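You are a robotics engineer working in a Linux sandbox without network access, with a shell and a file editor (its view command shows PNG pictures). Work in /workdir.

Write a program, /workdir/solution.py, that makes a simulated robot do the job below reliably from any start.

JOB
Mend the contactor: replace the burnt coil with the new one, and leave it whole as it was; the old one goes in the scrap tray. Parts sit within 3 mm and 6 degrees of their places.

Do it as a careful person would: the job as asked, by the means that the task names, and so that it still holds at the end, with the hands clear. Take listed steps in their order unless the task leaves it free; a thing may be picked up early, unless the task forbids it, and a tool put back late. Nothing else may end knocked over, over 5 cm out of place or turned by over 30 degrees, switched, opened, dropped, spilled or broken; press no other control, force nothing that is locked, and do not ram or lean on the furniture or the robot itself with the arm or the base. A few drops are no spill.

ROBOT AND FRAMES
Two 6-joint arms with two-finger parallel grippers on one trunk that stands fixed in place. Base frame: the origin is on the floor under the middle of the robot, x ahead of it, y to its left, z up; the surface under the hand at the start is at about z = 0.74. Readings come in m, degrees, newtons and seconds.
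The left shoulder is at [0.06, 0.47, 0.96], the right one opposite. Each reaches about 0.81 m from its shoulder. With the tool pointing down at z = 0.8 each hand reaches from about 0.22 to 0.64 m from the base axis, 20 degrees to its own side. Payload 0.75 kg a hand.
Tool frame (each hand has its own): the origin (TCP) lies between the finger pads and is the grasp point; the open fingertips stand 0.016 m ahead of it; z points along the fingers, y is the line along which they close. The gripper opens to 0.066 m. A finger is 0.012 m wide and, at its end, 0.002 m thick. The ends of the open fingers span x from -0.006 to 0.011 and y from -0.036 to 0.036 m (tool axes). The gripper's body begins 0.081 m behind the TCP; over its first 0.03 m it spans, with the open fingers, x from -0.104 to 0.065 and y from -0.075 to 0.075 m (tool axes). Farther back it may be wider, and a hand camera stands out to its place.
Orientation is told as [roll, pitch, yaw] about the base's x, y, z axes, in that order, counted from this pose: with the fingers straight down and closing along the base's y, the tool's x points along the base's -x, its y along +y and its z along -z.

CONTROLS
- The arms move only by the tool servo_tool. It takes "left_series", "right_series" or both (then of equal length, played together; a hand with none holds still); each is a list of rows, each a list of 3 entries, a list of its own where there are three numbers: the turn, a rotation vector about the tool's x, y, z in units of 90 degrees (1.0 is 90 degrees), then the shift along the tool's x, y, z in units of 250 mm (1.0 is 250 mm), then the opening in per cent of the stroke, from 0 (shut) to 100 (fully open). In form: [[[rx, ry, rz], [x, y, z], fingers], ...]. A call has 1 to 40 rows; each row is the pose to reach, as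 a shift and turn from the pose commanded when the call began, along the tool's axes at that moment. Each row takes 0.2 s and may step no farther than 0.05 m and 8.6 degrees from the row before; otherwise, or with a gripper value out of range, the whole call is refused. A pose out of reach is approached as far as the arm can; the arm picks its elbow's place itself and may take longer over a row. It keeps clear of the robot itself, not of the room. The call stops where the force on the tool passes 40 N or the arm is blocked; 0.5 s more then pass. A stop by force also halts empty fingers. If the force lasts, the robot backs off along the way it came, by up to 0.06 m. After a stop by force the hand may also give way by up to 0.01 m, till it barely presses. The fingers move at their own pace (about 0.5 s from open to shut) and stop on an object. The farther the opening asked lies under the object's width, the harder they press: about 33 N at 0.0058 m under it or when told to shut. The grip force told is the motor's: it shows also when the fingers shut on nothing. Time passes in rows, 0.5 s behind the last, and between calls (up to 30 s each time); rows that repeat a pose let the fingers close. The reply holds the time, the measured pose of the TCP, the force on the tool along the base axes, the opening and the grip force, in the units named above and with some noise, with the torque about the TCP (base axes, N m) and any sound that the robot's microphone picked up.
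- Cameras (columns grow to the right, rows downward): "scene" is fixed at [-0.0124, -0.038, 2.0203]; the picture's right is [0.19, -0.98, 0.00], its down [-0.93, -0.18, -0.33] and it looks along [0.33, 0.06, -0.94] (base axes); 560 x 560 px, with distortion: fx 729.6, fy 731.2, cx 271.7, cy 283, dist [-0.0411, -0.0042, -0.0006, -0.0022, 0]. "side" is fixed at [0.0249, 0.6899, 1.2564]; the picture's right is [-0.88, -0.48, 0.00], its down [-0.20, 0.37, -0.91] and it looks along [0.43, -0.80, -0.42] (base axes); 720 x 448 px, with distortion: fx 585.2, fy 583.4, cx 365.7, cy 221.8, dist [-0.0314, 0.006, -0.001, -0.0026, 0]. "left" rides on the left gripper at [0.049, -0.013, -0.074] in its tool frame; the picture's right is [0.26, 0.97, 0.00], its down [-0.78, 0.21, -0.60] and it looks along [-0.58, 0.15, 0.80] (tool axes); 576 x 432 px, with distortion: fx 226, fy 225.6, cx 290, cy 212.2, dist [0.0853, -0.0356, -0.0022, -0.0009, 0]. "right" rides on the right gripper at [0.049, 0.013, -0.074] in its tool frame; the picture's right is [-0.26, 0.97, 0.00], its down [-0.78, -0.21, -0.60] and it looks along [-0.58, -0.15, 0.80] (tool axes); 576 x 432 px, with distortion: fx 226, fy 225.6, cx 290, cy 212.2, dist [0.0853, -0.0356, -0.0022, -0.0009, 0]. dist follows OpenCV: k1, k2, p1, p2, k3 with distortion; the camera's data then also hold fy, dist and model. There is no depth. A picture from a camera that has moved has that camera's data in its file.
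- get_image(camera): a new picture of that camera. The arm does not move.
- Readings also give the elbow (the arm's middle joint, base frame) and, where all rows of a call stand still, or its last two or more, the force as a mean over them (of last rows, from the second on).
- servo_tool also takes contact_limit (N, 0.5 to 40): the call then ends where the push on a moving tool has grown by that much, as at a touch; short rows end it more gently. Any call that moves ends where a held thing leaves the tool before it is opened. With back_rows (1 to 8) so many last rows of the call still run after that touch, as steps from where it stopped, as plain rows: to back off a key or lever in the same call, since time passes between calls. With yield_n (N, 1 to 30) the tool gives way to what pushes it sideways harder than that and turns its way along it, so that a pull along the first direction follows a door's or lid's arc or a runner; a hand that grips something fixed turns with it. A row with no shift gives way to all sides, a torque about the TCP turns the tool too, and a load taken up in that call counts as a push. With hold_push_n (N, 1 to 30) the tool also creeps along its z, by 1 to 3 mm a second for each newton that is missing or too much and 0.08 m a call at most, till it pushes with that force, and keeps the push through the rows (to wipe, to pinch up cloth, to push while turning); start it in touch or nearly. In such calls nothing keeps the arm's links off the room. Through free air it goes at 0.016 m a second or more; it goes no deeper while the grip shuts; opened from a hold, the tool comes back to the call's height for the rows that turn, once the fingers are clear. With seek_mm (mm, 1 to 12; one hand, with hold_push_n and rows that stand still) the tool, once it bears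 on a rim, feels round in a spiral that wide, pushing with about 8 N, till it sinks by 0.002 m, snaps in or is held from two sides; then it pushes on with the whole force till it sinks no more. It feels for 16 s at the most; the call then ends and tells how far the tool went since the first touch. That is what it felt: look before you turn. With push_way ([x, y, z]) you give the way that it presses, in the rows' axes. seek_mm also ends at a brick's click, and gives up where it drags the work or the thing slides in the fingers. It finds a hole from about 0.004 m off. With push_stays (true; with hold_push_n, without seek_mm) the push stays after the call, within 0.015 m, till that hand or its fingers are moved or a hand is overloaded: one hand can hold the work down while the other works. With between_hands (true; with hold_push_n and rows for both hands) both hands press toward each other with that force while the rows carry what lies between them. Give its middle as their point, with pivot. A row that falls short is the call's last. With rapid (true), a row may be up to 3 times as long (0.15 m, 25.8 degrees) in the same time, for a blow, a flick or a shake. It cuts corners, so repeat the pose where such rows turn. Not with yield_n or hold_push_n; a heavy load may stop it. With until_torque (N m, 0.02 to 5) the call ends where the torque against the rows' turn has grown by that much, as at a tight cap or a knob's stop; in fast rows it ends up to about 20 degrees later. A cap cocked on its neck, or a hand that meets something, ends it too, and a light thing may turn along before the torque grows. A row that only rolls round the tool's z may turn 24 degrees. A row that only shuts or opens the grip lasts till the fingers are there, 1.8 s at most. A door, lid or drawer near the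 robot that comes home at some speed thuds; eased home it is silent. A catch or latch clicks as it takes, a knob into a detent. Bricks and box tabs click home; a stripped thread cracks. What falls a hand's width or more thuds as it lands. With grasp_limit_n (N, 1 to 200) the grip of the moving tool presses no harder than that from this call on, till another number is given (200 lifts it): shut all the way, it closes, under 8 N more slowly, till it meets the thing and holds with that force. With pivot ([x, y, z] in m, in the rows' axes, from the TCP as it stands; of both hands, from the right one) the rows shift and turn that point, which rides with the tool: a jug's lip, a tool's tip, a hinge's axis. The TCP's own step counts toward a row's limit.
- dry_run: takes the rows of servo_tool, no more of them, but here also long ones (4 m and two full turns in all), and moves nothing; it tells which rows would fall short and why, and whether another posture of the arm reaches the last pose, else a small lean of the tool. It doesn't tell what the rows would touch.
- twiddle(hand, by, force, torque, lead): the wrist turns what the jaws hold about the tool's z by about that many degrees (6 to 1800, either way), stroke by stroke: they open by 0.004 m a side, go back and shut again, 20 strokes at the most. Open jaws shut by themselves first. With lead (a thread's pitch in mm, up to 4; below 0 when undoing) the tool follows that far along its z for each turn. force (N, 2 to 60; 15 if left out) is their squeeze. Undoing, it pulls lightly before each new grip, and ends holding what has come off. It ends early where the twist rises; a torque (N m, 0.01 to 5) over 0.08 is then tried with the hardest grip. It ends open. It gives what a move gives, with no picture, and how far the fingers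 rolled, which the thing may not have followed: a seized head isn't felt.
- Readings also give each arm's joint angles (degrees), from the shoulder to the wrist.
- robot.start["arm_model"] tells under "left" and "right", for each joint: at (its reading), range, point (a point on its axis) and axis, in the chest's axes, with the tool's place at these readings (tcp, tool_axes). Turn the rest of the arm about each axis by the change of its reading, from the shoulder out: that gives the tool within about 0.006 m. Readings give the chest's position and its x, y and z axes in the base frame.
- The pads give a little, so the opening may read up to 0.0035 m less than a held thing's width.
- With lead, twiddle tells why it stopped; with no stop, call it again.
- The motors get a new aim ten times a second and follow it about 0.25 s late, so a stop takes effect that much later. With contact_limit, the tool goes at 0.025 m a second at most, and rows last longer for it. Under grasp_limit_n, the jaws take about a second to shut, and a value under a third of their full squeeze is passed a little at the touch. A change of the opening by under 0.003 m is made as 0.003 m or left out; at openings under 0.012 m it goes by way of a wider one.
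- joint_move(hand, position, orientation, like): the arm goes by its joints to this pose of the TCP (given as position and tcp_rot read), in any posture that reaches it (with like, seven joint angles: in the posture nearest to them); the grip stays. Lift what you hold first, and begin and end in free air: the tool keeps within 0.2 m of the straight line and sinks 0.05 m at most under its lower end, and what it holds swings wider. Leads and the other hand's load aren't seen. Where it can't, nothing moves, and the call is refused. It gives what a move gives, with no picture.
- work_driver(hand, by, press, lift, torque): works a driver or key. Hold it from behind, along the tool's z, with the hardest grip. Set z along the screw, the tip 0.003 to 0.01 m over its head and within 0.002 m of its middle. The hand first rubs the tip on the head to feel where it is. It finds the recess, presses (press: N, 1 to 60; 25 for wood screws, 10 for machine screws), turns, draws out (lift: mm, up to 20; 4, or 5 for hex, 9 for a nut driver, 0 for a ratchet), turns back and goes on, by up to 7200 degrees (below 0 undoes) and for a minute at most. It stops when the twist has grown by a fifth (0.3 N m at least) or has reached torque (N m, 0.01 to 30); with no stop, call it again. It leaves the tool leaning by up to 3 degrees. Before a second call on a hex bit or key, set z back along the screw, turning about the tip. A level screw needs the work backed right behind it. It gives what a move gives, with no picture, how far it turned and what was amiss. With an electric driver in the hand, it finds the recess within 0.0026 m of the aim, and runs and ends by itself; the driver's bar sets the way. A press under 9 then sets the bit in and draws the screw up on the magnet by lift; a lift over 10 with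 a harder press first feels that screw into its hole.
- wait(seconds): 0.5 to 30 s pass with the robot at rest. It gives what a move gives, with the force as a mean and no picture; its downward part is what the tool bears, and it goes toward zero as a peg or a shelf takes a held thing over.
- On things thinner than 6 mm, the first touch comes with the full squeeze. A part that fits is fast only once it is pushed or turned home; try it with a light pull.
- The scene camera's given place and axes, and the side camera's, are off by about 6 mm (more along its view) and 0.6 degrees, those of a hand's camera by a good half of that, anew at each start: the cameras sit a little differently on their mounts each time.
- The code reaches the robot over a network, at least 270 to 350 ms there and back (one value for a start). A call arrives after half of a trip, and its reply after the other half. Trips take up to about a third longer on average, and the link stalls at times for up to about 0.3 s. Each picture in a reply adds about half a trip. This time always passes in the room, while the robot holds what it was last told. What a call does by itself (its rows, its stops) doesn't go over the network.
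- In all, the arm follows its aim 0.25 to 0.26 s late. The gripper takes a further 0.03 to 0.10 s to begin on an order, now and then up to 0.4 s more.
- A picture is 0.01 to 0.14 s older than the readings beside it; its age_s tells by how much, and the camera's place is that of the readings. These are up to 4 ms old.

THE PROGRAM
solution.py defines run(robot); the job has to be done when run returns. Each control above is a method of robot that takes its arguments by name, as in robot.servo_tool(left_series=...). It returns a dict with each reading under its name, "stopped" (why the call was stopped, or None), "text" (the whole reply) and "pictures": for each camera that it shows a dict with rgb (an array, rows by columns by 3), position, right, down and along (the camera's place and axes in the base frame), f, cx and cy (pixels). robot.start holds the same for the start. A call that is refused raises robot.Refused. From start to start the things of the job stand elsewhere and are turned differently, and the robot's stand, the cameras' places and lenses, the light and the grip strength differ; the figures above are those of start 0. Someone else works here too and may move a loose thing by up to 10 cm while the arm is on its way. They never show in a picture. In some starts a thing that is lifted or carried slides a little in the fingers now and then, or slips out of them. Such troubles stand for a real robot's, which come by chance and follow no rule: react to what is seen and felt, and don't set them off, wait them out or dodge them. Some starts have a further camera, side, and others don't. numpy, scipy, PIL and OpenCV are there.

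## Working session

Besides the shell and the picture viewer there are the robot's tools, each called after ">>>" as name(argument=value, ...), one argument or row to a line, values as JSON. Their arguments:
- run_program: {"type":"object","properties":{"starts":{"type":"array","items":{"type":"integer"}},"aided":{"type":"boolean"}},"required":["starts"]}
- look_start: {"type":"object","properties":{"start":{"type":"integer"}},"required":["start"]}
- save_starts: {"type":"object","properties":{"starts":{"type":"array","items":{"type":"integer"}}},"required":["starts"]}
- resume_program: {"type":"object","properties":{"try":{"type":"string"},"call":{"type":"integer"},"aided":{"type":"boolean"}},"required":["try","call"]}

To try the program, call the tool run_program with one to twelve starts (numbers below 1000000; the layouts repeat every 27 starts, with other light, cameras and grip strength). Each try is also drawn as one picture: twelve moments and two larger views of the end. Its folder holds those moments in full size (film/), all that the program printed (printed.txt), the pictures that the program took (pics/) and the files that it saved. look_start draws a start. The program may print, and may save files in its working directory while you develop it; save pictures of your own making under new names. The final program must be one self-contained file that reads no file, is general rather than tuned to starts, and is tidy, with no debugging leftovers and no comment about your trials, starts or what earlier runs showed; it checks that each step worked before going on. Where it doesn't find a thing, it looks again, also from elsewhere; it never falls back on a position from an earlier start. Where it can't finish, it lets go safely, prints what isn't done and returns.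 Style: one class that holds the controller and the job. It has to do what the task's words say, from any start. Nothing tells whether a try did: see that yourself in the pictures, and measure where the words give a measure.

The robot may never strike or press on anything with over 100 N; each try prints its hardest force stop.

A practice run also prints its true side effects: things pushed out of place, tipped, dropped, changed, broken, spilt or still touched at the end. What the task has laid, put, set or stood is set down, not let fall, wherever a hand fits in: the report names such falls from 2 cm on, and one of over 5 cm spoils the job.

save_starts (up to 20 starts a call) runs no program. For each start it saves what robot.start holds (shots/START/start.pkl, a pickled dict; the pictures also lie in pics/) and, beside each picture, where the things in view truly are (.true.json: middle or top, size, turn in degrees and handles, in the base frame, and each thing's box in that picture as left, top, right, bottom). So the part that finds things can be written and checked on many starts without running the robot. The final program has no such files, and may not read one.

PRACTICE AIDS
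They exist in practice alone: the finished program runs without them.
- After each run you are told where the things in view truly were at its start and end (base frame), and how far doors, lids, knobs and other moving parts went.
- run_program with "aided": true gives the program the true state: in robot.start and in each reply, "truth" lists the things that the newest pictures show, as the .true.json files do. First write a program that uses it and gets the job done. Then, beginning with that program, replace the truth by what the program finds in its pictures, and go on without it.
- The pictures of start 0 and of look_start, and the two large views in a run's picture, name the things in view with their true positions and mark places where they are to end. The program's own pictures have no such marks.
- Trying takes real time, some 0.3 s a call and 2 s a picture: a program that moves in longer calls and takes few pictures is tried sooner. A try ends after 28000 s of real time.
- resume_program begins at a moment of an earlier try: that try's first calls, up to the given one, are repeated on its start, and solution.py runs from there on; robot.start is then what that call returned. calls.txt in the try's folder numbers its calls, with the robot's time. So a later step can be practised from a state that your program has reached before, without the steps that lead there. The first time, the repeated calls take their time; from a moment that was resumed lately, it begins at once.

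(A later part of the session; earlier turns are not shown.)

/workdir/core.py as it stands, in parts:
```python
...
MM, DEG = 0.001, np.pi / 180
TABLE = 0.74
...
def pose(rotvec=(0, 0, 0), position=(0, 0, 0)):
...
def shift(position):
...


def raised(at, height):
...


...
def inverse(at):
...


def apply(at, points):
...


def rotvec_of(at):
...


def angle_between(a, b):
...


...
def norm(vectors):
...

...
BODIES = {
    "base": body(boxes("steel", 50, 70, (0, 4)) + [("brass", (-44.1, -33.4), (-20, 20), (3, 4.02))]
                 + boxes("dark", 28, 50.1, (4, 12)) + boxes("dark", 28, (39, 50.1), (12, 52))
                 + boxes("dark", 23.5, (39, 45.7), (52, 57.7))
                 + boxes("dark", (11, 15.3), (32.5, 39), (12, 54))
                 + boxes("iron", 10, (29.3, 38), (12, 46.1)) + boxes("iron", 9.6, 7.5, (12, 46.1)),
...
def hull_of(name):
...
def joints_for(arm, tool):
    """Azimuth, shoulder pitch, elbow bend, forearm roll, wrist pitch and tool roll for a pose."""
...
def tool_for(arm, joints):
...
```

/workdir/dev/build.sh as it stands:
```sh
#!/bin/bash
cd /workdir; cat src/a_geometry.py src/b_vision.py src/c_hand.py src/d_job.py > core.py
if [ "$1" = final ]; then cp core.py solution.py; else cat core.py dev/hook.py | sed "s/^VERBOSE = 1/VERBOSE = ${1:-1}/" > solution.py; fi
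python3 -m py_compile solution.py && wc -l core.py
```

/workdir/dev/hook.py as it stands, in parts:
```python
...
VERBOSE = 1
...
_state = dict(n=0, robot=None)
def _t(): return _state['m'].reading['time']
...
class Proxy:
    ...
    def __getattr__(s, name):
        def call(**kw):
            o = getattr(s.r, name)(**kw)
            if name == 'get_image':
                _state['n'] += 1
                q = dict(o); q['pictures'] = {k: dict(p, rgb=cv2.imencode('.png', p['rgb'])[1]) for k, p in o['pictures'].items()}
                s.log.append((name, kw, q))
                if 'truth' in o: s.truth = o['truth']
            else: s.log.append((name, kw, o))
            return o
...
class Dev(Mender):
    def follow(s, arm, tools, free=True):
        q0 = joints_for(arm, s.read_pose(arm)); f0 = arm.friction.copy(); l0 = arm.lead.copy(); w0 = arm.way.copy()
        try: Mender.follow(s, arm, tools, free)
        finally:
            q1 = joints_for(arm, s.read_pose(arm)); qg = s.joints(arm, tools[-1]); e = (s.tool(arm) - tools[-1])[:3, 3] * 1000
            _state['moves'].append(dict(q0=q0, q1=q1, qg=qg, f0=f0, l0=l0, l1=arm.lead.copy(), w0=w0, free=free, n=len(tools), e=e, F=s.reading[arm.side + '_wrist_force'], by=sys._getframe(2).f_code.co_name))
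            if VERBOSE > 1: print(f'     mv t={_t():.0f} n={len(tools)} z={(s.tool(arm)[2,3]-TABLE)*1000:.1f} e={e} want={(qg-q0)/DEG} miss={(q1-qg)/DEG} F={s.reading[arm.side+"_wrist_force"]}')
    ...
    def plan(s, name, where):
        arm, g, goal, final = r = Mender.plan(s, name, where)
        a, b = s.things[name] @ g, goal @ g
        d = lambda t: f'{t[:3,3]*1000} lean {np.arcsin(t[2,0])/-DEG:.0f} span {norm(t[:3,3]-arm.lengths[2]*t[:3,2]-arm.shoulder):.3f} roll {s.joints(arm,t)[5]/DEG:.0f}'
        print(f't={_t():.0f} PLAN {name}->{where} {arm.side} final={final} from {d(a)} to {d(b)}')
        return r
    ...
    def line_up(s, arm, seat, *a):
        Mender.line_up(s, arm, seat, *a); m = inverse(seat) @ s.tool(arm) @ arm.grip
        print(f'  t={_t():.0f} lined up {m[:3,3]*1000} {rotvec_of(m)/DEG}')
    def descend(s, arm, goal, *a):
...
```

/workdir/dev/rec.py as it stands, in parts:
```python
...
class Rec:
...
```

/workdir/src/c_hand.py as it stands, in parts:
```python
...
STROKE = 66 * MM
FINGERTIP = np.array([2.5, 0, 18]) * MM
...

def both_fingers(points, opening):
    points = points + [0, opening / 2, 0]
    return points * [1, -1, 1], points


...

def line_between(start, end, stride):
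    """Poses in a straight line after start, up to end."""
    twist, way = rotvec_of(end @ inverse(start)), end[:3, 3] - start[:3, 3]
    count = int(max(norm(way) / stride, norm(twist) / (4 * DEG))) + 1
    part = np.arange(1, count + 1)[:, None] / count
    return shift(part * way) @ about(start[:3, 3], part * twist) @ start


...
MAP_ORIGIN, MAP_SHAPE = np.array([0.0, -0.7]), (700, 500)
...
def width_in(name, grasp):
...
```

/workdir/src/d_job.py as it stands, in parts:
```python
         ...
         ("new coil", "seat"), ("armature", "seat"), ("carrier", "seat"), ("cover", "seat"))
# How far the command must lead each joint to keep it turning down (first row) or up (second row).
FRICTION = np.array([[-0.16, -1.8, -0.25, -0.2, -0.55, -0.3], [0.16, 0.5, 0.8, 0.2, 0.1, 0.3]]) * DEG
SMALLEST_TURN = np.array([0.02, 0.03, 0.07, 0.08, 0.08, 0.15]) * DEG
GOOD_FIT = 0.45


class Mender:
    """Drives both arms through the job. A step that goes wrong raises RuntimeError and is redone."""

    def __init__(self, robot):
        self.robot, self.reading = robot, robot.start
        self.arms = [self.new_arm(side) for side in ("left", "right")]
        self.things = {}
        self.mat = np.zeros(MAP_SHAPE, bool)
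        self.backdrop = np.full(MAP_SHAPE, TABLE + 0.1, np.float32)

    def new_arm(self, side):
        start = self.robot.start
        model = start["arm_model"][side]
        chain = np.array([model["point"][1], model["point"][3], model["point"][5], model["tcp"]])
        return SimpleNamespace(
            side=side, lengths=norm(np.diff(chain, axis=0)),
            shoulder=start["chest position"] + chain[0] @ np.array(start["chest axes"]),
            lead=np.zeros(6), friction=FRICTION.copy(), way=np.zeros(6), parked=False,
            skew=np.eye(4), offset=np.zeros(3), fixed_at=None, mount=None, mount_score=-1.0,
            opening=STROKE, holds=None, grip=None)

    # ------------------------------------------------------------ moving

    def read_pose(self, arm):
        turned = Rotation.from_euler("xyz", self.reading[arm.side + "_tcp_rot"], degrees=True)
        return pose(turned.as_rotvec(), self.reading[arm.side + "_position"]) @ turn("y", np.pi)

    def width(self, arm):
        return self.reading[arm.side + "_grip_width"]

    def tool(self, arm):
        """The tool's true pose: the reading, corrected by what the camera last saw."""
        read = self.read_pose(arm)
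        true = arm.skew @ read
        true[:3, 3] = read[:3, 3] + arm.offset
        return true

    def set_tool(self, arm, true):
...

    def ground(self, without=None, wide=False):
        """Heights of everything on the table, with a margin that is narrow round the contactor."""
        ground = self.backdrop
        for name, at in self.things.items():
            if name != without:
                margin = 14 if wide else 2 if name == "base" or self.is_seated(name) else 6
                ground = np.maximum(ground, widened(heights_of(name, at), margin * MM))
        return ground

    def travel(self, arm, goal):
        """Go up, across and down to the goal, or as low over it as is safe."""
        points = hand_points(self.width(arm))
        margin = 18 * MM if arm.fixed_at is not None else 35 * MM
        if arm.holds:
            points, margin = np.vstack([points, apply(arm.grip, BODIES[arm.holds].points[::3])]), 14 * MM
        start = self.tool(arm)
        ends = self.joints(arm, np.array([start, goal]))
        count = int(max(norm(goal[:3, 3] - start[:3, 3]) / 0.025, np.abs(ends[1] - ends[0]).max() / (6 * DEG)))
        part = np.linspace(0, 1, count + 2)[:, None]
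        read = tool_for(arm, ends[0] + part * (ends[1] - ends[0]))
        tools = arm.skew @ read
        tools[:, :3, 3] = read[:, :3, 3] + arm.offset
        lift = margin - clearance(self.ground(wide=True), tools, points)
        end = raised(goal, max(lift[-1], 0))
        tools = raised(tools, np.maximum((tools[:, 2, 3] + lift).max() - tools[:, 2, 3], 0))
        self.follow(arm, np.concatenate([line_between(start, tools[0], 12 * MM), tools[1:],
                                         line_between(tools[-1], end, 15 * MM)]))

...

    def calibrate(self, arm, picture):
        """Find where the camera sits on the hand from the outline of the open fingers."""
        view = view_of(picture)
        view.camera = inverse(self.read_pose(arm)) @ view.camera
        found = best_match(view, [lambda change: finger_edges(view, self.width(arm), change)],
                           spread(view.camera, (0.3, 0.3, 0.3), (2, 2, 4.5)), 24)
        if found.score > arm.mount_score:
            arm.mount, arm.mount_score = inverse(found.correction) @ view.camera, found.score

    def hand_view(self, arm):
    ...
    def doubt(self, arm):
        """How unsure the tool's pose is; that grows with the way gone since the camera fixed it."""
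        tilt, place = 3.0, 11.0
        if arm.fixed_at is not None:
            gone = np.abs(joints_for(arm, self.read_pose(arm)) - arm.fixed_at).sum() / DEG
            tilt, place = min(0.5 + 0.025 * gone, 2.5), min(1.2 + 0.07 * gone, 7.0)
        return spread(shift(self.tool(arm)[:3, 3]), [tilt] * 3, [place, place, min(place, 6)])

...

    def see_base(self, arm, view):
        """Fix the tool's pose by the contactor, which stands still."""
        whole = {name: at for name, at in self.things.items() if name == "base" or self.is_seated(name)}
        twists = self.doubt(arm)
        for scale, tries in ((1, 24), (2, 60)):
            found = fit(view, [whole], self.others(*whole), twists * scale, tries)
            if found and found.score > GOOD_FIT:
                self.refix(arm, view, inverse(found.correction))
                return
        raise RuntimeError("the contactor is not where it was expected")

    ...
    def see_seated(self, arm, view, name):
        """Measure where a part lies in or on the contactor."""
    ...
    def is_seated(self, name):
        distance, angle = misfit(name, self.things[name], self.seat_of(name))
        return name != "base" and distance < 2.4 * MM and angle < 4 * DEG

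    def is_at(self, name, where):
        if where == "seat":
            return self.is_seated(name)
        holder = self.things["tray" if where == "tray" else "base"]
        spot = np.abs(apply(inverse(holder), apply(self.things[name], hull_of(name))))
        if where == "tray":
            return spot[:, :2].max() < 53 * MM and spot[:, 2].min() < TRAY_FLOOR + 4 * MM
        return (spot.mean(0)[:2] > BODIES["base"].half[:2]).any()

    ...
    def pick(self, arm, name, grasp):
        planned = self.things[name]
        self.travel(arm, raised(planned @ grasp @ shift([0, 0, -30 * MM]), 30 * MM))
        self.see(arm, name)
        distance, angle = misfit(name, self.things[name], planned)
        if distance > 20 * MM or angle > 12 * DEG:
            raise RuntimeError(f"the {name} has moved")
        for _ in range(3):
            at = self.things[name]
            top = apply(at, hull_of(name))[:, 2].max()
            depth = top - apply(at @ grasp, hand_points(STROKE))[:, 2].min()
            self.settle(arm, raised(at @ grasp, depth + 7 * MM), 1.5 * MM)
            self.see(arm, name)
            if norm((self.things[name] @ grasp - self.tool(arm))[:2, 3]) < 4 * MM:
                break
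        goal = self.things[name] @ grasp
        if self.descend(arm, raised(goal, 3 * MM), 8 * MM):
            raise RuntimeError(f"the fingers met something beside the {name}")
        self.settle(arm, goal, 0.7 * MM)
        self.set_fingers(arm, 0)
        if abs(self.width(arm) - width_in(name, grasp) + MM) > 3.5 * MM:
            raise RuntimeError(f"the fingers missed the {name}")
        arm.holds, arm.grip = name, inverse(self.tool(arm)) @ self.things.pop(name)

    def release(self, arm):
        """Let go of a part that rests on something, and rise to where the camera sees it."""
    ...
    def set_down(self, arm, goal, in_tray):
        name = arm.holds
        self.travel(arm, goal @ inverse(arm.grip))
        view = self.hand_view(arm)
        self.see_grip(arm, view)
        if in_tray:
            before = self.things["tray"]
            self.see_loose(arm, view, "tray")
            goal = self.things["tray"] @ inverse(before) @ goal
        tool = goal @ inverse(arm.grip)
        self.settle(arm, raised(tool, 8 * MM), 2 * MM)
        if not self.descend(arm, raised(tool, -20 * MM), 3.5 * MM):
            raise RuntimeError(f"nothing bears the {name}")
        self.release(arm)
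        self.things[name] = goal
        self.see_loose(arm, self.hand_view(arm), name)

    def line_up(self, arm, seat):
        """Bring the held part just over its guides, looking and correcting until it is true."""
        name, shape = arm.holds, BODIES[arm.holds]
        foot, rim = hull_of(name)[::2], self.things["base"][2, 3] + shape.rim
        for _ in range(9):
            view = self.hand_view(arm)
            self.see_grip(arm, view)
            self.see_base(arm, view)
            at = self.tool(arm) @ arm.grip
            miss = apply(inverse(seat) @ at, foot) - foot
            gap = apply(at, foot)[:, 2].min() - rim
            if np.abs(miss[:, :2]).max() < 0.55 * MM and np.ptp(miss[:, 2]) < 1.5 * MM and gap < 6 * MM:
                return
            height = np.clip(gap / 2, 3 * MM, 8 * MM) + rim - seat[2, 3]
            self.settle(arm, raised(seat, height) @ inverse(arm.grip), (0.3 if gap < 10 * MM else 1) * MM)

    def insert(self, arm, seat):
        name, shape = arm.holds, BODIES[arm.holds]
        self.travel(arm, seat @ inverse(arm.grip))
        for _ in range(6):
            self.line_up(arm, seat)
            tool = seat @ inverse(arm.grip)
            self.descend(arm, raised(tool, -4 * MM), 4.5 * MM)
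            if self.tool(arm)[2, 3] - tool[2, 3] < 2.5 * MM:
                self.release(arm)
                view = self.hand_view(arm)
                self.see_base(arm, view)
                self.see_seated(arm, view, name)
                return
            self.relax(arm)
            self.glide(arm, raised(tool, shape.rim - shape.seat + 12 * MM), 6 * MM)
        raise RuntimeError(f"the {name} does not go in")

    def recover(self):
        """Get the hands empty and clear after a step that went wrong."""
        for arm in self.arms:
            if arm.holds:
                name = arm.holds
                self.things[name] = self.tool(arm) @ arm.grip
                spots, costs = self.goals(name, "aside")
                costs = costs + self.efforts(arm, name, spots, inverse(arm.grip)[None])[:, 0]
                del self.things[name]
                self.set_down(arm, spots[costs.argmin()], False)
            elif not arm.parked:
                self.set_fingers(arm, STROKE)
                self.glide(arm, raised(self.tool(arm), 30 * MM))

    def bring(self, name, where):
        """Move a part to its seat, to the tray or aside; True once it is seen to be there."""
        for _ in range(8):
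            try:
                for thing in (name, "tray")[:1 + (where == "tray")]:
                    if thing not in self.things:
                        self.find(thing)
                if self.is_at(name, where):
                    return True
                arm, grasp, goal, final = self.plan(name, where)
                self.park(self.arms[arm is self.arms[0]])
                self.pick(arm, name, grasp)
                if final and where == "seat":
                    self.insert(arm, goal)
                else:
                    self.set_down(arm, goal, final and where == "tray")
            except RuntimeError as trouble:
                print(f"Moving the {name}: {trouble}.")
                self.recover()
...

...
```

```bash
cd /workdir && cat > dev/m4.py <<'E'
exec(open('/workdir/dev/rec.py').read())
from scipy.optimize import least_squares
SG=dict(left=np.array([-1,1,1,-1,1,-1]),right=np.ones(6))
def mk(side): return SimpleNamespace(side=side,lengths=np.array([.30594,.3,.2]),shoulder=np.array([.06,.47 if side=='left' else -.47,.96]))
def fuse(arm,r):
    a=(np.delete(r[arm.side+'_joint angles'],2)*SG[arm.side]+[0,-78.69,-11.31,0,0,0])*DEG
    P=tool_for(arm,a+np.vstack([np.zeros(6),np.eye(6)*1e-4]))[:,:3,3];J=(P[1:]-P[0]).T/1e-4
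    return a+np.linalg.pinv(J)@(np.array(r[arm.side+'_position'])-P[0])
S=[]
for run in sys.argv[1:]:
    r=Rec(run)
    for side in('left','right'):
        arm=mk(side);q0=fuse(arm,r.start);rel=np.eye(4);R=[];P=[];Q=[q0]
        for name,kw,o in r.log:
            if side+'_series' in kw:
                if o['stopped']: print('stop',run,side,len(R));break
                rows=[pose(np.array(x[0])*np.pi/2,np.array(x[1])*.25) for x in kw[side+'_series']]
                k=max(len(rows)-3,0)
                P.append(rel@rows[k-1] if k else rel);rel=rel@rows[-1];R.append(rel);Q.append(fuse(arm,o))
        if len(R)>5:S.append((run,arm,q0,np.array(R),np.array(P),np.array(Q)))
def feats(arm,q):
    T=tool_for(arm,q);w=T[:,:3,3]-.2*T[:,:3,2]-arm.shoulder;reach=norm(w[:,:2]);fore=.3*np.cos(q[:,1]+q[:,2])
    out=np.stack([np.cos(q[:,0]),np.sin(q[:,0]),0*reach],1);lean=(T[:,:3,2]*out).sum(1);side=np.cross(out,T[:,:3,2])[:,2]
    return reach,fore,lean,side
def solve(l0,show=False):
    L=[];W=[];F=[]
    for run,arm,q0,R,P,Q in S:
        T0=tool_for(arm,q0+np.array([0,l0[0],l0[1],0,l0[2],0])*DEG);C=joints_for(arm,T0@R);Cp=joints_for(arm,T0@P)
        d=np.diff(Q,axis=0)/DEG;dc=(C-Cp)/DEG
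        W.append(np.sign(d)*((np.abs(d)>.4)&(d*dc>0)&(np.abs(dc)>.4)));L.append((C-Q[1:])/DEG);F.append(np.array(feats(arm,Q[1:])).T)
    L,W,F=map(np.vstack,(L,W,F));res=[]
    for j in range(6):
        k=W[:,j]!=0;w=W[k,j];reach,fore,lean,side=F[k].T;one=np.ones(k.sum())
        A=np.stack([[one,w],[one,w,reach-.45,w*(reach-.45),lean],[one,w,fore-.25,w*(fore-.25),lean],[one,w,side],[one,w,lean],[one,w]][j],1)
        c=np.linalg.lstsq(A,L[k,j],rcond=None)[0];e=L[k,j]-A@c;res.append(e)
        if show:print(j,k.sum(),c,'rms',e.std().round(2))
    return np.concatenate(res)
for l0 in([0,0,0],[-.7,0,0],[-.35,-.2,-.15],[0,-.7,0],[0,0,-.7]):print(l0,solve(l0).std())
solve([0,0,0],True)
o=least_squares(solve,[-.3,-.2,-.2],diff_step=.05);print(o.x,o.fun.std());solve(o.x,True)
E
python3 dev/m4.py 009_start0 009_start4 008_start4
```

```text
Traceback (most recent call last):
  File "/workdir/dev/m4.py", line 11, in <module>
    r=Rec(run)
  File "<string>", line 8, in __init__
FileNotFoundError: [Errno 2] No such file or directory: '/workdir/runs/008_start4/record.pkl'
```

```bash
cd /workdir && python3 dev/m4.py 009_start0 009_start4
```

```text
[0, 0, 0] 0.31452203322002864
[-0.7, 0, 0] 0.2796160007865005
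[-0.35, -0.2, -0.15] 0.2793506134586794
[0, -0.7, 0] 0.3008483033293049
[0, 0, -0.7] 0.34064123404852586
0 58 [0.01 0.04] rms 0.22
1 223 [-0.55  1.1  -3.42  1.16 -0.33] rms 0.28
2 211 [ 0.14  0.37 -0.52 -0.28 -0.16] rms 0.36
3 103 [ 0.01  0.19 -0.56] rms 0.4
4 296 [-0.16  0.22 -0.77] rms 0.28
5 175 [-0.05  0.16] rms 0.32
[-0.83 -0.46  0.1 ] 0.266674817282809
0 59 [0.04 0.14] rms 0.14
1 223 [-1.36  1.06 -3.34  1.89 -0.53] rms 0.27
2 211 [-0.38  0.39 -2.76  0.65 -0.45] rms 0.35
3 101 [-0.    0.15  0.76] rms 0.19
4 295 [ 0.07  0.21 -0.59] rms 0.26
5 176 [-0.    0.18] rms 0.21
```

```bash
cd /workdir && cat >> dev/m4.py <<'E'
print('compact')
def solve2(l,show=False):
    L=[];W=[];F=[]
    for run,arm,q0,R,P,Q in S:
        a=q0+np.array([0,l[0],l[1],0,0,0])*DEG;a[4]=np.pi/2-a[1]-a[2]
        if show:print((a-q0)/DEG)
        T0=tool_for(arm,a);C=joints_for(arm,T0@R);Cp=joints_for(arm,T0@P)
        d=np.diff(Q,axis=0)/DEG;dc=(C-Cp)/DEG
        W.append(np.sign(d)*((np.abs(d)>.4)&(d*dc>0)&(np.abs(dc)>.4)));L.append((C-Q[1:])/DEG)
        F.append((tool_for(arm,Q[1:,None]+np.eye(6)*1e-4)[...,2,3]-tool_for(arm,Q[1:,None])[...,2,3])/1e-4)
    L,W,F=map(np.vstack,(L,W,F));res=[]
    for j in range(6):
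        k=W[:,j]!=0;w=W[k,j];f=F[k,j];one=np.ones(k.sum())
        A=np.stack([[w],[w,f,w*abs(f)],[w,f],[w,f],[w,f],[w]][j],1)
        c=np.linalg.lstsq(A,L[k,j],rcond=None)[0];e=L[k,j]-A@c;res.append(e)
        if show:print(j,k.sum(),c,'mean',e.mean().round(2),'rms',e.std().round(2))
    return np.concatenate(res)
o=least_squares(solve2,[-.3,-.2],diff_step=.05);print(o.x,o.fun.std());solve2(o.x,True)
E
python3 dev/m4.py 009_start0 009_start4 | sed -n '/compact/,$p'
```

```text
compactTraceback (most recent call last):
  File "/workdir/dev/m4.py", line 58, in <module>
    o=least_squares(solve2,[-.3,-.2],diff_step=.05);print(o.x,o.fun.std());solve2(o.x,True)
    return func(*args, **kwargs)
    vector_fun = VectorFunction(
        fun_wrapped,
    ...<6 lines>...
        workers=workers
    )
    self.J, dct = approx_derivative(
                  ~~~~~~~~~~~~~~~~~^
        self.fun_wrapped, self.x, f0=self.f, **finite_diff_options
        ^^^^^^^^^^^^^^^^^^^^^^^^^^^^^^^^^^^^^^^^^^^^^^^^^^^^^^^^^^
    )
    ^
    J, _nfev = _dense_difference(fun_wrapped, x0, f0, h,
               ~~~~~~~~~~~~~~~~~^^^^^^^^^^^^^^^^^^^^^^^^
                             use_one_sided, method,
                             ^^^^^^^^^^^^^^^^^^^^^^
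                             mf)
                             ^^^
    df = [f_eval - f0 for f_eval in f_evals]
          ~~~~~~~^~~~
ValueError: operands could not be broadcast together with shapes (1065,) (1064,) 
```

```bash
cd /workdir && sed -i 's/^o=least_squares(solve2.*/from scipy.optimize import minimize\no=minimize(lambda l:(solve2(l)**2).mean(),[-.3,-.2],method="Nelder-Mead",options=dict(initial_simplex=[[-.3,-.2],[-.8,-.2],[-.3,-.6]],xatol=.02));print(o.x,o.fun**.5);solve2(o.x,True)/' dev/m4.py && python3 dev/m4.py 009_start0 009_start4 | sed -n '/compact/,$p'
```

```text
compact
[-0.55 -0.31] 0.2782699442722582
[ 0.   -0.55 -0.31  0.    0.08  0.  ]
[ 0.   -0.55 -0.31  0.    0.14  0.  ]
[ 0.   -0.55 -0.31  0.    0.14  0.  ]
[ 0.   -0.55 -0.31  0.    0.04  0.  ]
0 59 [0.1] mean 0.03 rms 0.15
1 223 [0.35 2.49 1.54] mean 0.01 rms 0.28
2 211 [0.39 0.83] mean 0.0 rms 0.36
3 102 [0.16 2.25] mean 0.01 rms 0.23
4 296 [0.22 3.64] mean 0.0 rms 0.27
5 175 [0.17] mean -0.02 rms 0.23
```

```bash
cd /workdir && cp -r src src_v009 && python3 - <<'E'
import re
p='src/c_hand.py'; s=open(p).read()
s=s.replace('''def line_between(start, end, stride):''','''def rates(arm, joints, point=(0, 0, 0)):
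    """How the tool turns, and how a point of it moves (rows), with each joint (columns)."""
    tools = tool_for(arm, joints + 1e-4 * np.eye(7, 6, -1)) @ shift(point)
    return np.hstack([rotvec_of(tools[1:] @ inverse(tools[0])), (tools[1:] - tools[0])[:, :3, 3]]).T / 1e-4


def joints_read(arm, reading):
    """The joint angles of a reading, made finer by the tool's position."""
    told = (np.delete(reading[arm.side + "_joint angles"], 2) * JOINT_SIGNS[arm.side] + JOINT_ZEROS) * DEG
    gap = reading[arm.side + "_position"] - tool_for(arm, told)[:3, 3]
    return told + np.linalg.pinv(rates(arm, told)[3:]) @ gap


def line_between(start, end, stride):''')
s=s.replace('''

def both_fingers(''','''JOINT_SIGNS = dict(left=(-1, 1, 1, -1, 1, -1), right=(1, 1, 1, 1, 1, 1))
JOINT_ZEROS = (0, -78.69, -11.31, 0, 0, 0)


def both_fingers(''',1)
open(p,'w').write(s)

p='src/d_job.py'; s=open(p).read()
a=s.index('# How far the command must lead'); b=s.index('    def ground(self')
new='''GOOD_FIT = 0.45
# A motor leads its joint by the friction, and by a sag that grows with the lever of the hand's
# weight (first row turning down, second row up). A joint at rest sticks, then slips by a least step.
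FRICTION = np.array([0.13, 0.35, 0.39, 0.16, 0.22, 0.17]) * DEG
SAG = np.array([[0, 4.0, 0.8, 2.2, 3.6, 0], [0, 0.95, 0.8, 2.2, 3.6, 0]]) * DEG
LEAD_AT_REST = np.array([0, -0.55, -0.31, 0, 0.1, 0]) * DEG
SLIP = np.array([0.14, 0.2, 0.45, 0.2, 0.28, 0.25]) * DEG
JOINT_SETS = np.array(list(np.ndindex((2,) * 6)))[1:]
# Errors of the tool that count alike: about x, y, z and along x, y, z.
LEEWAY = np.array([0.9 * DEG, 0.9 * DEG, 0.6 * DEG, 0.5 * MM, 0.5 * MM, 1.8 * MM])


class Mender:
    """Drives both arms through the job. A step that goes wrong raises RuntimeError and is redone."""

    def __init__(self, robot):
        self.robot, self.reading = robot, robot.start
        self.arms = [self.new_arm(side) for side in ("left", "right")]
        self.things = {}
        self.latched = True
        self.mat = np.zeros(MAP_SHAPE, bool)
        self.backdrop = np.full(MAP_SHAPE, TABLE + 0.1, np.float32)

    def new_arm(self, side):
        start = self.robot.start
        model = start["arm_model"][side]
        chain = np.array([model["point"][1], model["point"][3], model["point"][5], model["tcp"]])
        arm = SimpleNamespace(
            side=side, lengths=norm(np.diff(chain, axis=0)),
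            shoulder=start["chest position"] + chain[0] @ np.array(start["chest axes"]),
            trim=np.zeros((2, 6)), parked=False, skew=np.eye(4), offset=np.zeros(3), fixed_at=None,
            mount=None, mount_score=-1.0, opening=STROKE, holds=None, grip=None)
        arm.angles = joints_read(arm, start)
        arm.aim = arm.angles + LEAD_AT_REST
        return arm

    # ------------------------------------------------------------ moving

    def width(self, arm):
        return self.reading[arm.side + "_grip_width"]

    def tool(self, arm, angles=None):
        """The tool's true pose: that of the joints, corrected by what the camera last saw."""
        read = tool_for(arm, arm.angles if angles is None else angles)
        true = arm.skew @ read
        true[..., :3, 3] = read[..., :3, 3] + arm.offset
        return true

    def set_tool(self, arm, true):
        read = tool_for(arm, arm.angles)
        arm.skew, arm.offset = pose(rotvec_of(true @ inverse(read))), true[:3, 3] - read[:3, 3]
        arm.fixed_at = arm.angles

    def joints(self, arm, tools):
        """The joint angles at which the tool truly has these poses."""
        read = inverse(arm.skew) @ tools
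        read[..., :3, 3] = tools[..., :3, 3] - arm.offset
        return joints_for(arm, read)

    def swung(self, arm, tool, rise):
        """The pose to which the shoulder alone brings the tool when it lifts it by that much."""
        angles = self.joints(arm, tool)
        return self.tool(arm, angles + np.eye(6)[1] * rise / rates(arm, angles)[5, 1])

    def leads(self, arm, angles):
        return np.outer([-1, 1], FRICTION) + SAG * rates(arm, angles)[5] + arm.trim

    def command(self, arm, aims):
        """Send the motors through these joint angles, in rows that servo_tool accepts."""
        path = [arm.aim]
        for aim in aims:
            a, b = tool_for(arm, np.array([path[-1], aim]))
            rows = int(max(norm(b[:3, 3] - a[:3, 3]) / 0.04, angle_between(a, b) / (7 * DEG))) + 1
            path += list(np.linspace(path[-1], aim, rows + 1)[1:])
        for first in range(1, len(path), 40):
            aims = np.array(path[first:first + 40])
            rows = [[(rotvec_of(step) / (np.pi / 2)).tolist(), (step[:3, 3] / 0.25).tolist(),
                     float(100 * arm.opening / STROKE)]
                    for step in inverse(tool_for(arm, arm.aim)) @ tool_for(arm, aims)]
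            self.reading = self.robot.servo_tool(**{arm.side + "_series": rows})
            self.latched |= "snap" in self.reading.get("heard", "")
            arm.angles, arm.aim, arm.parked = joints_read(arm, self.reading), aims[-1], False
            if self.reading["stopped"]:
                arm.trim[:] = 0
                arm.aim = arm.angles + self.leads(arm, arm.angles).mean(0)
            if arm.holds and self.width(arm) < width_in(arm.holds, inverse(arm.grip)) - 8 * MM:
                name, arm.holds = arm.holds, None
                raise RuntimeError(f"the {name} left the fingers")
            if self.reading["stopped"]:
                raise RuntimeError(self.reading["stopped"])

    def follow(self, arm, path, free=True):
        """Move through joint angles with each motor leading, and learn from where the joints stop."""
        there, since, way, aims = arm.angles, arm.angles, np.zeros(6), [arm.aim]
        for angles in path:
            turning = np.sign(angles - there) * (np.abs(angles - there) > SLIP / 3)
            since = np.where(turning * (turning != way), there, since)
            way, there = np.where(turning, turning, way), np.where(turning, angles, there)
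            down, up = self.leads(arm, angles)
            aims.append(np.where(turning, angles + np.where(turning > 0, up, down), aims[-1]))
        self.command(arm, aims[1:])
        asked, short = np.abs(there - since), there - arm.angles
        telling = (asked > 0.9 * SLIP) & (free | (short * way < 0.4 * asked))
        sides = np.array([way < 0, way > 0]) | (asked > 5 * DEG)
        arm.trim = np.clip(arm.trim + 0.45 * short * telling * sides, -1.5 * DEG, 1.5 * DEG)

    def glide(self, arm, goal, stride=10 * MM, free=True):
        self.follow(arm, self.joints(arm, line_between(self.tool(arm), goal, stride)), free)

    def errors(self, arm, goal):
        """What each joint does at the fingertips or the held part, and what is wanted, in leeways."""
        effects = rates(arm, arm.angles, arm.grip[:3, 3] if arm.holds else FINGERTIP) / LEEWAY[:, None]
        return effects, effects @ (self.joints(arm, goal) - arm.angles)

    def nudge(self, arm, goal, free=True):
        """Make a short move with only those joints that are worth unsticking."""
        effects, wanted = self.errors(arm, goal)
        steps = np.linalg.pinv(effects * JOINT_SETS[:, None]) @ wanted
        steps = JOINT_SETS * np.sign(steps) * np.maximum(np.abs(steps), SLIP)
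        reversing = steps * (arm.aim - arm.angles - self.leads(arm, arm.angles).mean(0)) < 0
        scatter = JOINT_SETS * SLIP * norm(effects.T) * np.where(reversing, 0.7, 0.5)
        best = np.argmin(np.hypot(norm(steps @ effects.T - wanted), norm(scatter)))
        self.follow(arm, [arm.angles + steps[best]], free)

    def settle(self, arm, goal, leeways, tries=5):
        """Glide to the goal and nudge the tool until it is within so many leeways."""
        if np.abs(self.errors(arm, goal)[1]).max() > 8:
            self.glide(arm, goal)
        for _ in range(tries):
            if np.abs(self.errors(arm, goal)[1]).max() < leeways:
                return
            self.nudge(arm, goal)

    def descend(self, arm, goal, stride):
        """Go straight down to the goal in short steps; True if something bears the tool up."""
        height = self.tool(arm)[2, 3] - goal[2, 3]
        for level in np.linspace(height, 0, int(max(height, 0) / stride) + 2)[1:]:
            before, height = height, self.tool(arm)[2, 3] - goal[2, 3]
            self.nudge(arm, raised(goal, level), free=False)
            before, height = height, self.tool(arm)[2, 3] - goal[2, 3]
            if height - level > 6 * MM and before - height < 0.4 * stride:
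                return True
        return False

    def relax(self, arm):
        """Stop pressing: aim each joint where it stands."""
        self.command(arm, [arm.angles + self.leads(arm, arm.angles).mean(0)])

    def set_fingers(self, arm, opening):
        arm.opening = min(opening, STROKE)
        self.command(arm, [arm.aim] * 2)

'''
new=new.replace('''            before, height = height, self.tool(arm)[2, 3] - goal[2, 3]
            self.nudge(arm, raised''','''            self.nudge(arm, raised''')
s=s[:a]+new+s[b:]
def rep(x,y,n=1):
    global s
    assert s.count(x)>=1,x
    s=s.replace(x,y)
rep('''        read = tool_for(arm, ends[0] + part * (ends[1] - ends[0]))
        tools = arm.skew @ read
        tools[:, :3, 3] = read[:, :3, 3] + arm.offset
''','''        tools = self.tool(arm, ends[0] + part * (ends[1] - ends[0]))
''')
rep('''        self.follow(arm, np.concatenate([line_between(start, tools[0], 12 * MM), tools[1:],
                                         line_between(tools[-1], end, 15 * MM)]))''','''        self.follow(arm, self.joints(arm, np.concatenate([
            line_between(start, tools[0], 12 * MM), tools[1:], line_between(tools[-1], end, 15 * MM)])))''')
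rep('inverse(self.read_pose(arm)) @ view.camera','inverse(tool_for(arm, arm.angles)) @ view.camera')
rep('np.abs(joints_for(arm, self.read_pose(arm)) - arm.fixed_at)','np.abs(arm.angles - arm.fixed_at)')
rep('''    def see_base(self, arm, view):
        """Fix the tool's pose by the contactor, which stands still."""
        whole = {name: at for name, at in self.things.items() if name == "base" or self.is_seated(name)}''','''    def see_base(self, arm, view, without=None):
        """Fix the tool's pose by the contactor, which stands still."""
        whole = {name: at for name, at in self.things.items()
                 if name == "base" or name != without and self.is_seated(name)}''')
rep('distance < 2.4 * MM and angle < 4 * DEG','distance < 3.2 * MM and angle < 4 * DEG')
rep('''            return self.is_seated(name)
''','''            return self.is_seated(name) and (name != "cover" or self.latched)
''')
rep('depth + 7 * MM), 1.5 * MM)','depth + 7 * MM), 3)')
rep('raised(goal, 3 * MM), 8 * MM)','raised(goal, 1.5 * MM), 6 * MM)')
rep('self.settle(arm, goal, 0.7 * MM)','self.settle(arm, goal, 1.5, tries=4)')
rep('''        arm.holds, arm.grip = name, inverse(self.tool(arm)) @ self.things.pop(name)
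''','''        arm.holds, arm.grip = name, inverse(self.tool(arm)) @ self.things.pop(name)
        self.latched = False
''')
rep('raised(tool, 8 * MM), 2 * MM)','raised(tool, 8 * MM), 4)')
rep('raised(tool, -20 * MM), 3.5 * MM)','raised(tool, -24 * MM), 4 * MM)')
a=s.index('    def line_up('); b=s.index('    def recover(')
s=s[:a]+'''    def line_up(self, arm, seat):
        """Look and correct until the shoulder alone would lower the held part into its guides."""
        name, shape = arm.holds, BODIES[arm.holds]
        foot, rim = hull_of(name)[::2], raised(seat, shape.rim - shape.seat)
        for _ in range(8):
            view = self.hand_view(arm)
            self.see_grip(arm, view)
            self.see_base(arm, view)
            gap = (self.tool(arm) @ arm.grip)[2, 3] - rim[2, 3]
            entry = self.swung(arm, self.tool(arm), -gap)
            miss = apply(inverse(rim) @ entry @ arm.grip, foot) - foot
            if np.abs(miss[:, :2]).max() < 0.7 * MM and np.ptp(miss[:, 2]) < 2 * MM and gap < 8 * MM:
                break
            hover = gap if 3 * MM < gap < 7 * MM else 5 * MM
            self.settle(arm, self.swung(arm, rim @ inverse(arm.grip), hover), 0.8 if gap < 10 * MM else 2)
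        self.follow(arm, [self.joints(arm, self.swung(arm, self.tool(arm), -gap - 2 * MM))], free=False)

    def insert(self, arm, seat):
        name, shape = arm.holds, BODIES[arm.holds]
        self.travel(arm, seat @ inverse(arm.grip))
        for _ in range(6):
            self.line_up(arm, seat)
            tool = seat @ inverse(arm.grip)
            self.descend(arm, raised(tool, -8 * MM), 4.5 * MM)
            if self.tool(arm)[2, 3] - tool[2, 3] < 4 * MM:
                self.release(arm)
                view = self.hand_view(arm)
                self.see_base(arm, view, without=name)
                self.see_seated(arm, view, name)
                return
            self.relax(arm)
            self.glide(arm, raised(tool, shape.rim - shape.seat + 12 * MM), 6 * MM)
        raise RuntimeError(f"the {name} does not go in")

    def press_home(self, arm):
        """Push on the middle of the cover with shut fingers until it snaps in."""
        over = self.tool(arm)
        top = apply(self.things["cover"], 2 * BODIES["cover"].middle[None])
        touching = shift((top - apply(over, FINGERTIP[None]))[0]) @ over
        self.set_fingers(arm, 0)
        self.settle(arm, raised(touching, 7 * MM), 4)
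        for depth in np.arange(3, 28, 3) * MM:
            if not self.latched:
                self.glide(arm, raised(touching, -depth), 4 * MM, free=False)
        self.relax(arm)
        self.glide(arm, over)
        self.set_fingers(arm, STROKE)
        if not self.latched:
            raise RuntimeError("the cover does not snap in")

'''+s[b:]
rep('''                    self.insert(arm, goal)
''','''                    self.insert(arm, goal)
                    if name == "cover" and self.is_seated(name):
                        self.press_home(arm)
''')
open(p,'w').write(s)

p='dev/hook.py'; s=open(p).read()
a=s.index('    def follow(s, arm'); b=s.index('    def calibrate(')
s=s[:a]+'''    def follow(s, arm, path, free=True):
        q0 = arm.angles; f0 = arm.trim.copy(); l0 = arm.aim - q0; by = sys._getframe(1).f_code.co_name
        try: Mender.follow(s, arm, path, free)
        finally:
            q1 = arm.angles; qg = path[-1]; e = (s.tool(arm) - s.tool(arm, qg))[:3, 3] * 1000
            _state['moves'].append(dict(side=arm.side, q0=q0, q1=q1, qg=qg, f0=f0, l0=l0, l1=arm.aim - q1, free=free, n=len(path), e=e, F=s.reading[arm.side + '_wrist_force'], by=by, t=_t()))
            if VERBOSE > 1: print(f'     mv t={_t():.0f} {by} n={len(path)} z={(s.tool(arm)[2,3]-TABLE)*1000:.1f} e={e} want={(qg-q0)/DEG} miss={(q1-qg)/DEG} F={s.reading[arm.side+"_wrist_force"]}')
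    def command(s, arm, aims):
        try: Mender.command(s, arm, aims)
        finally:
            if s.reading.get('heard') or s.reading['stopped']: print(f'  t={_t():.0f} call {len(s.robot.log)} HEARD {s.reading.get("heard")} STOP {s.reading["stopped"]} F={s.reading[arm.side+"_wrist_force"]} w={s.width(arm)*1000:.1f}')
    def see_grip(s, arm, view):
        g = arm.grip; Mender.see_grip(s, arm, view); d = (arm.grip - g)[:3, 3] * 1000; r = rotvec_of(arm.grip @ inverse(g)) / DEG
        if norm(d) > 1.5 or norm(r) > 1.5: print(f'  t={_t():.0f} p{_state["n"]-1} grip moved {d} {r}')
'''+s[b:]
s=s.replace('''print(f't={_t():.0f} PLAN {name}''','''print(f't={_t():.0f} call {len(s.robot.log)} p{_state["n"]} PLAN {name}''')
s=s.replace('''q = dict(o); q['pictures'] = {k: dict(p, rgb=cv2.imencode('.png', p['rgb'])[1]) for k, p in o['pictures'].items()}''','''q = dict(o); q['pictures'] = {k: dict(p, rgb=None) for k, p in o['pictures'].items()}''')
s=s.replace('''print(f'  t={_t():.0f} lined up {m[:3,3]*1000} {rotvec_of(m)/DEG}')''','''print(f'  t={_t():.0f} p{_state["n"]-1} entered {m[:3,3]*1000} {rotvec_of(m)/DEG}')''')
open(p,'w').write(s)
E
dev/build.sh 2 && cat dev/p1.py && ls runs/009_start0/pics | head -12 && ls runs/009_start0/pics | wc -l
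```

```text
1129 core.py
import sys,pickle,json,glob,time
exec(open('/workdir/core.py').read())
np.set_printoptions(suppress=True,precision=2,linewidth=200)
class R: pass
for s in eval(sys.argv[1]):
    st=pickle.load(open(f'/workdir/shots/{s}/start.pkl','rb'));th={}
    for f in glob.glob(f'/workdir/shots/{s}/pics/*.true.json'):
        for t in json.load(open(f))['things']:
            if 'centre' in t: th[t['name']]=t
    r=R();r.start=st;m=Mender(r)
    if s==0:
        for a in m.arms:
            q=joints_for(a,m.read_pose(a));print(q/DEG,st[a.side+'_joint angles'],np.abs(tool_for(a,q)-m.read_pose(a)).max())
    P=lambda t:shift([*t['centre'][:2],TABLE])@turn('z',(t['yaw']+90)*DEG)
    m.things={'base':P(th['arc cover']),'tray':P(th['scrap tray']),'new coil':P(th['new coil'])}
    m.things.update({p:m.seat_of(p) for p,_ in STEPS[:4]});b=m.things['base'][:3,3]
    X,Y=MAP_POINTS[...,0],MAP_POINTS[...,1]
    if 'leaflet' in th: L=inverse(P(th['leaflet']));far=apply(L,MAP_POINTS)[...,0]<-.075
    else: far=X<b[0]+.13
    m.mat=(X>b[0]-.2)&(np.abs(Y-b[1])<.3)&far
    m.backdrop=(TABLE+np.minimum(2*distance_from(m.mat),np.where(X>b[0],.15,.015))).astype(np.float32)
    out=f'{s:2d}';t0=time.time()
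    for name,where in STEPS:
        for k in range(3):
            try: arm,g,goal,final=m.plan(name,where)
            except RuntimeError as e: out+=' FAIL';break
            d=lambda t:f'{np.arcsin(t[2,0])/-DEG:.0f}/{norm(t[:3,3]-arm.lengths[2]*t[:3,2]-arm.shoulder)*1000:.0f}'
            a,c=m.things[name]@g,goal@g
            out+=f' |{name[:3]} {arm.side[0]} {d(a)}>{norm(c[:3,3]-arm.lengths[2]*c[:3,2]-arm.shoulder)*1000:.0f}'+(f'{(goal[:2,3]-b[:2])*1000}'.replace('.','').replace('  ',' ') if where=='aside' or not final else '')
            m.things[name]=goal
            if final: break
    print(out,round(time.time()-t0,1))
000_left.json
000_left.png
000_right.json
000_right.png
000_scene.json
000_scene.png
000_side.json
000_side.png
004_scene.json
004_scene.png
007_left.json
007_left.png
182
```

```bash
cd /workdir && sed -i 's/        self.latched = False$/        self.latched \&= name != "cover"/' src/d_job.py && dev/build.sh 2
```

```text
1129 core.py
```

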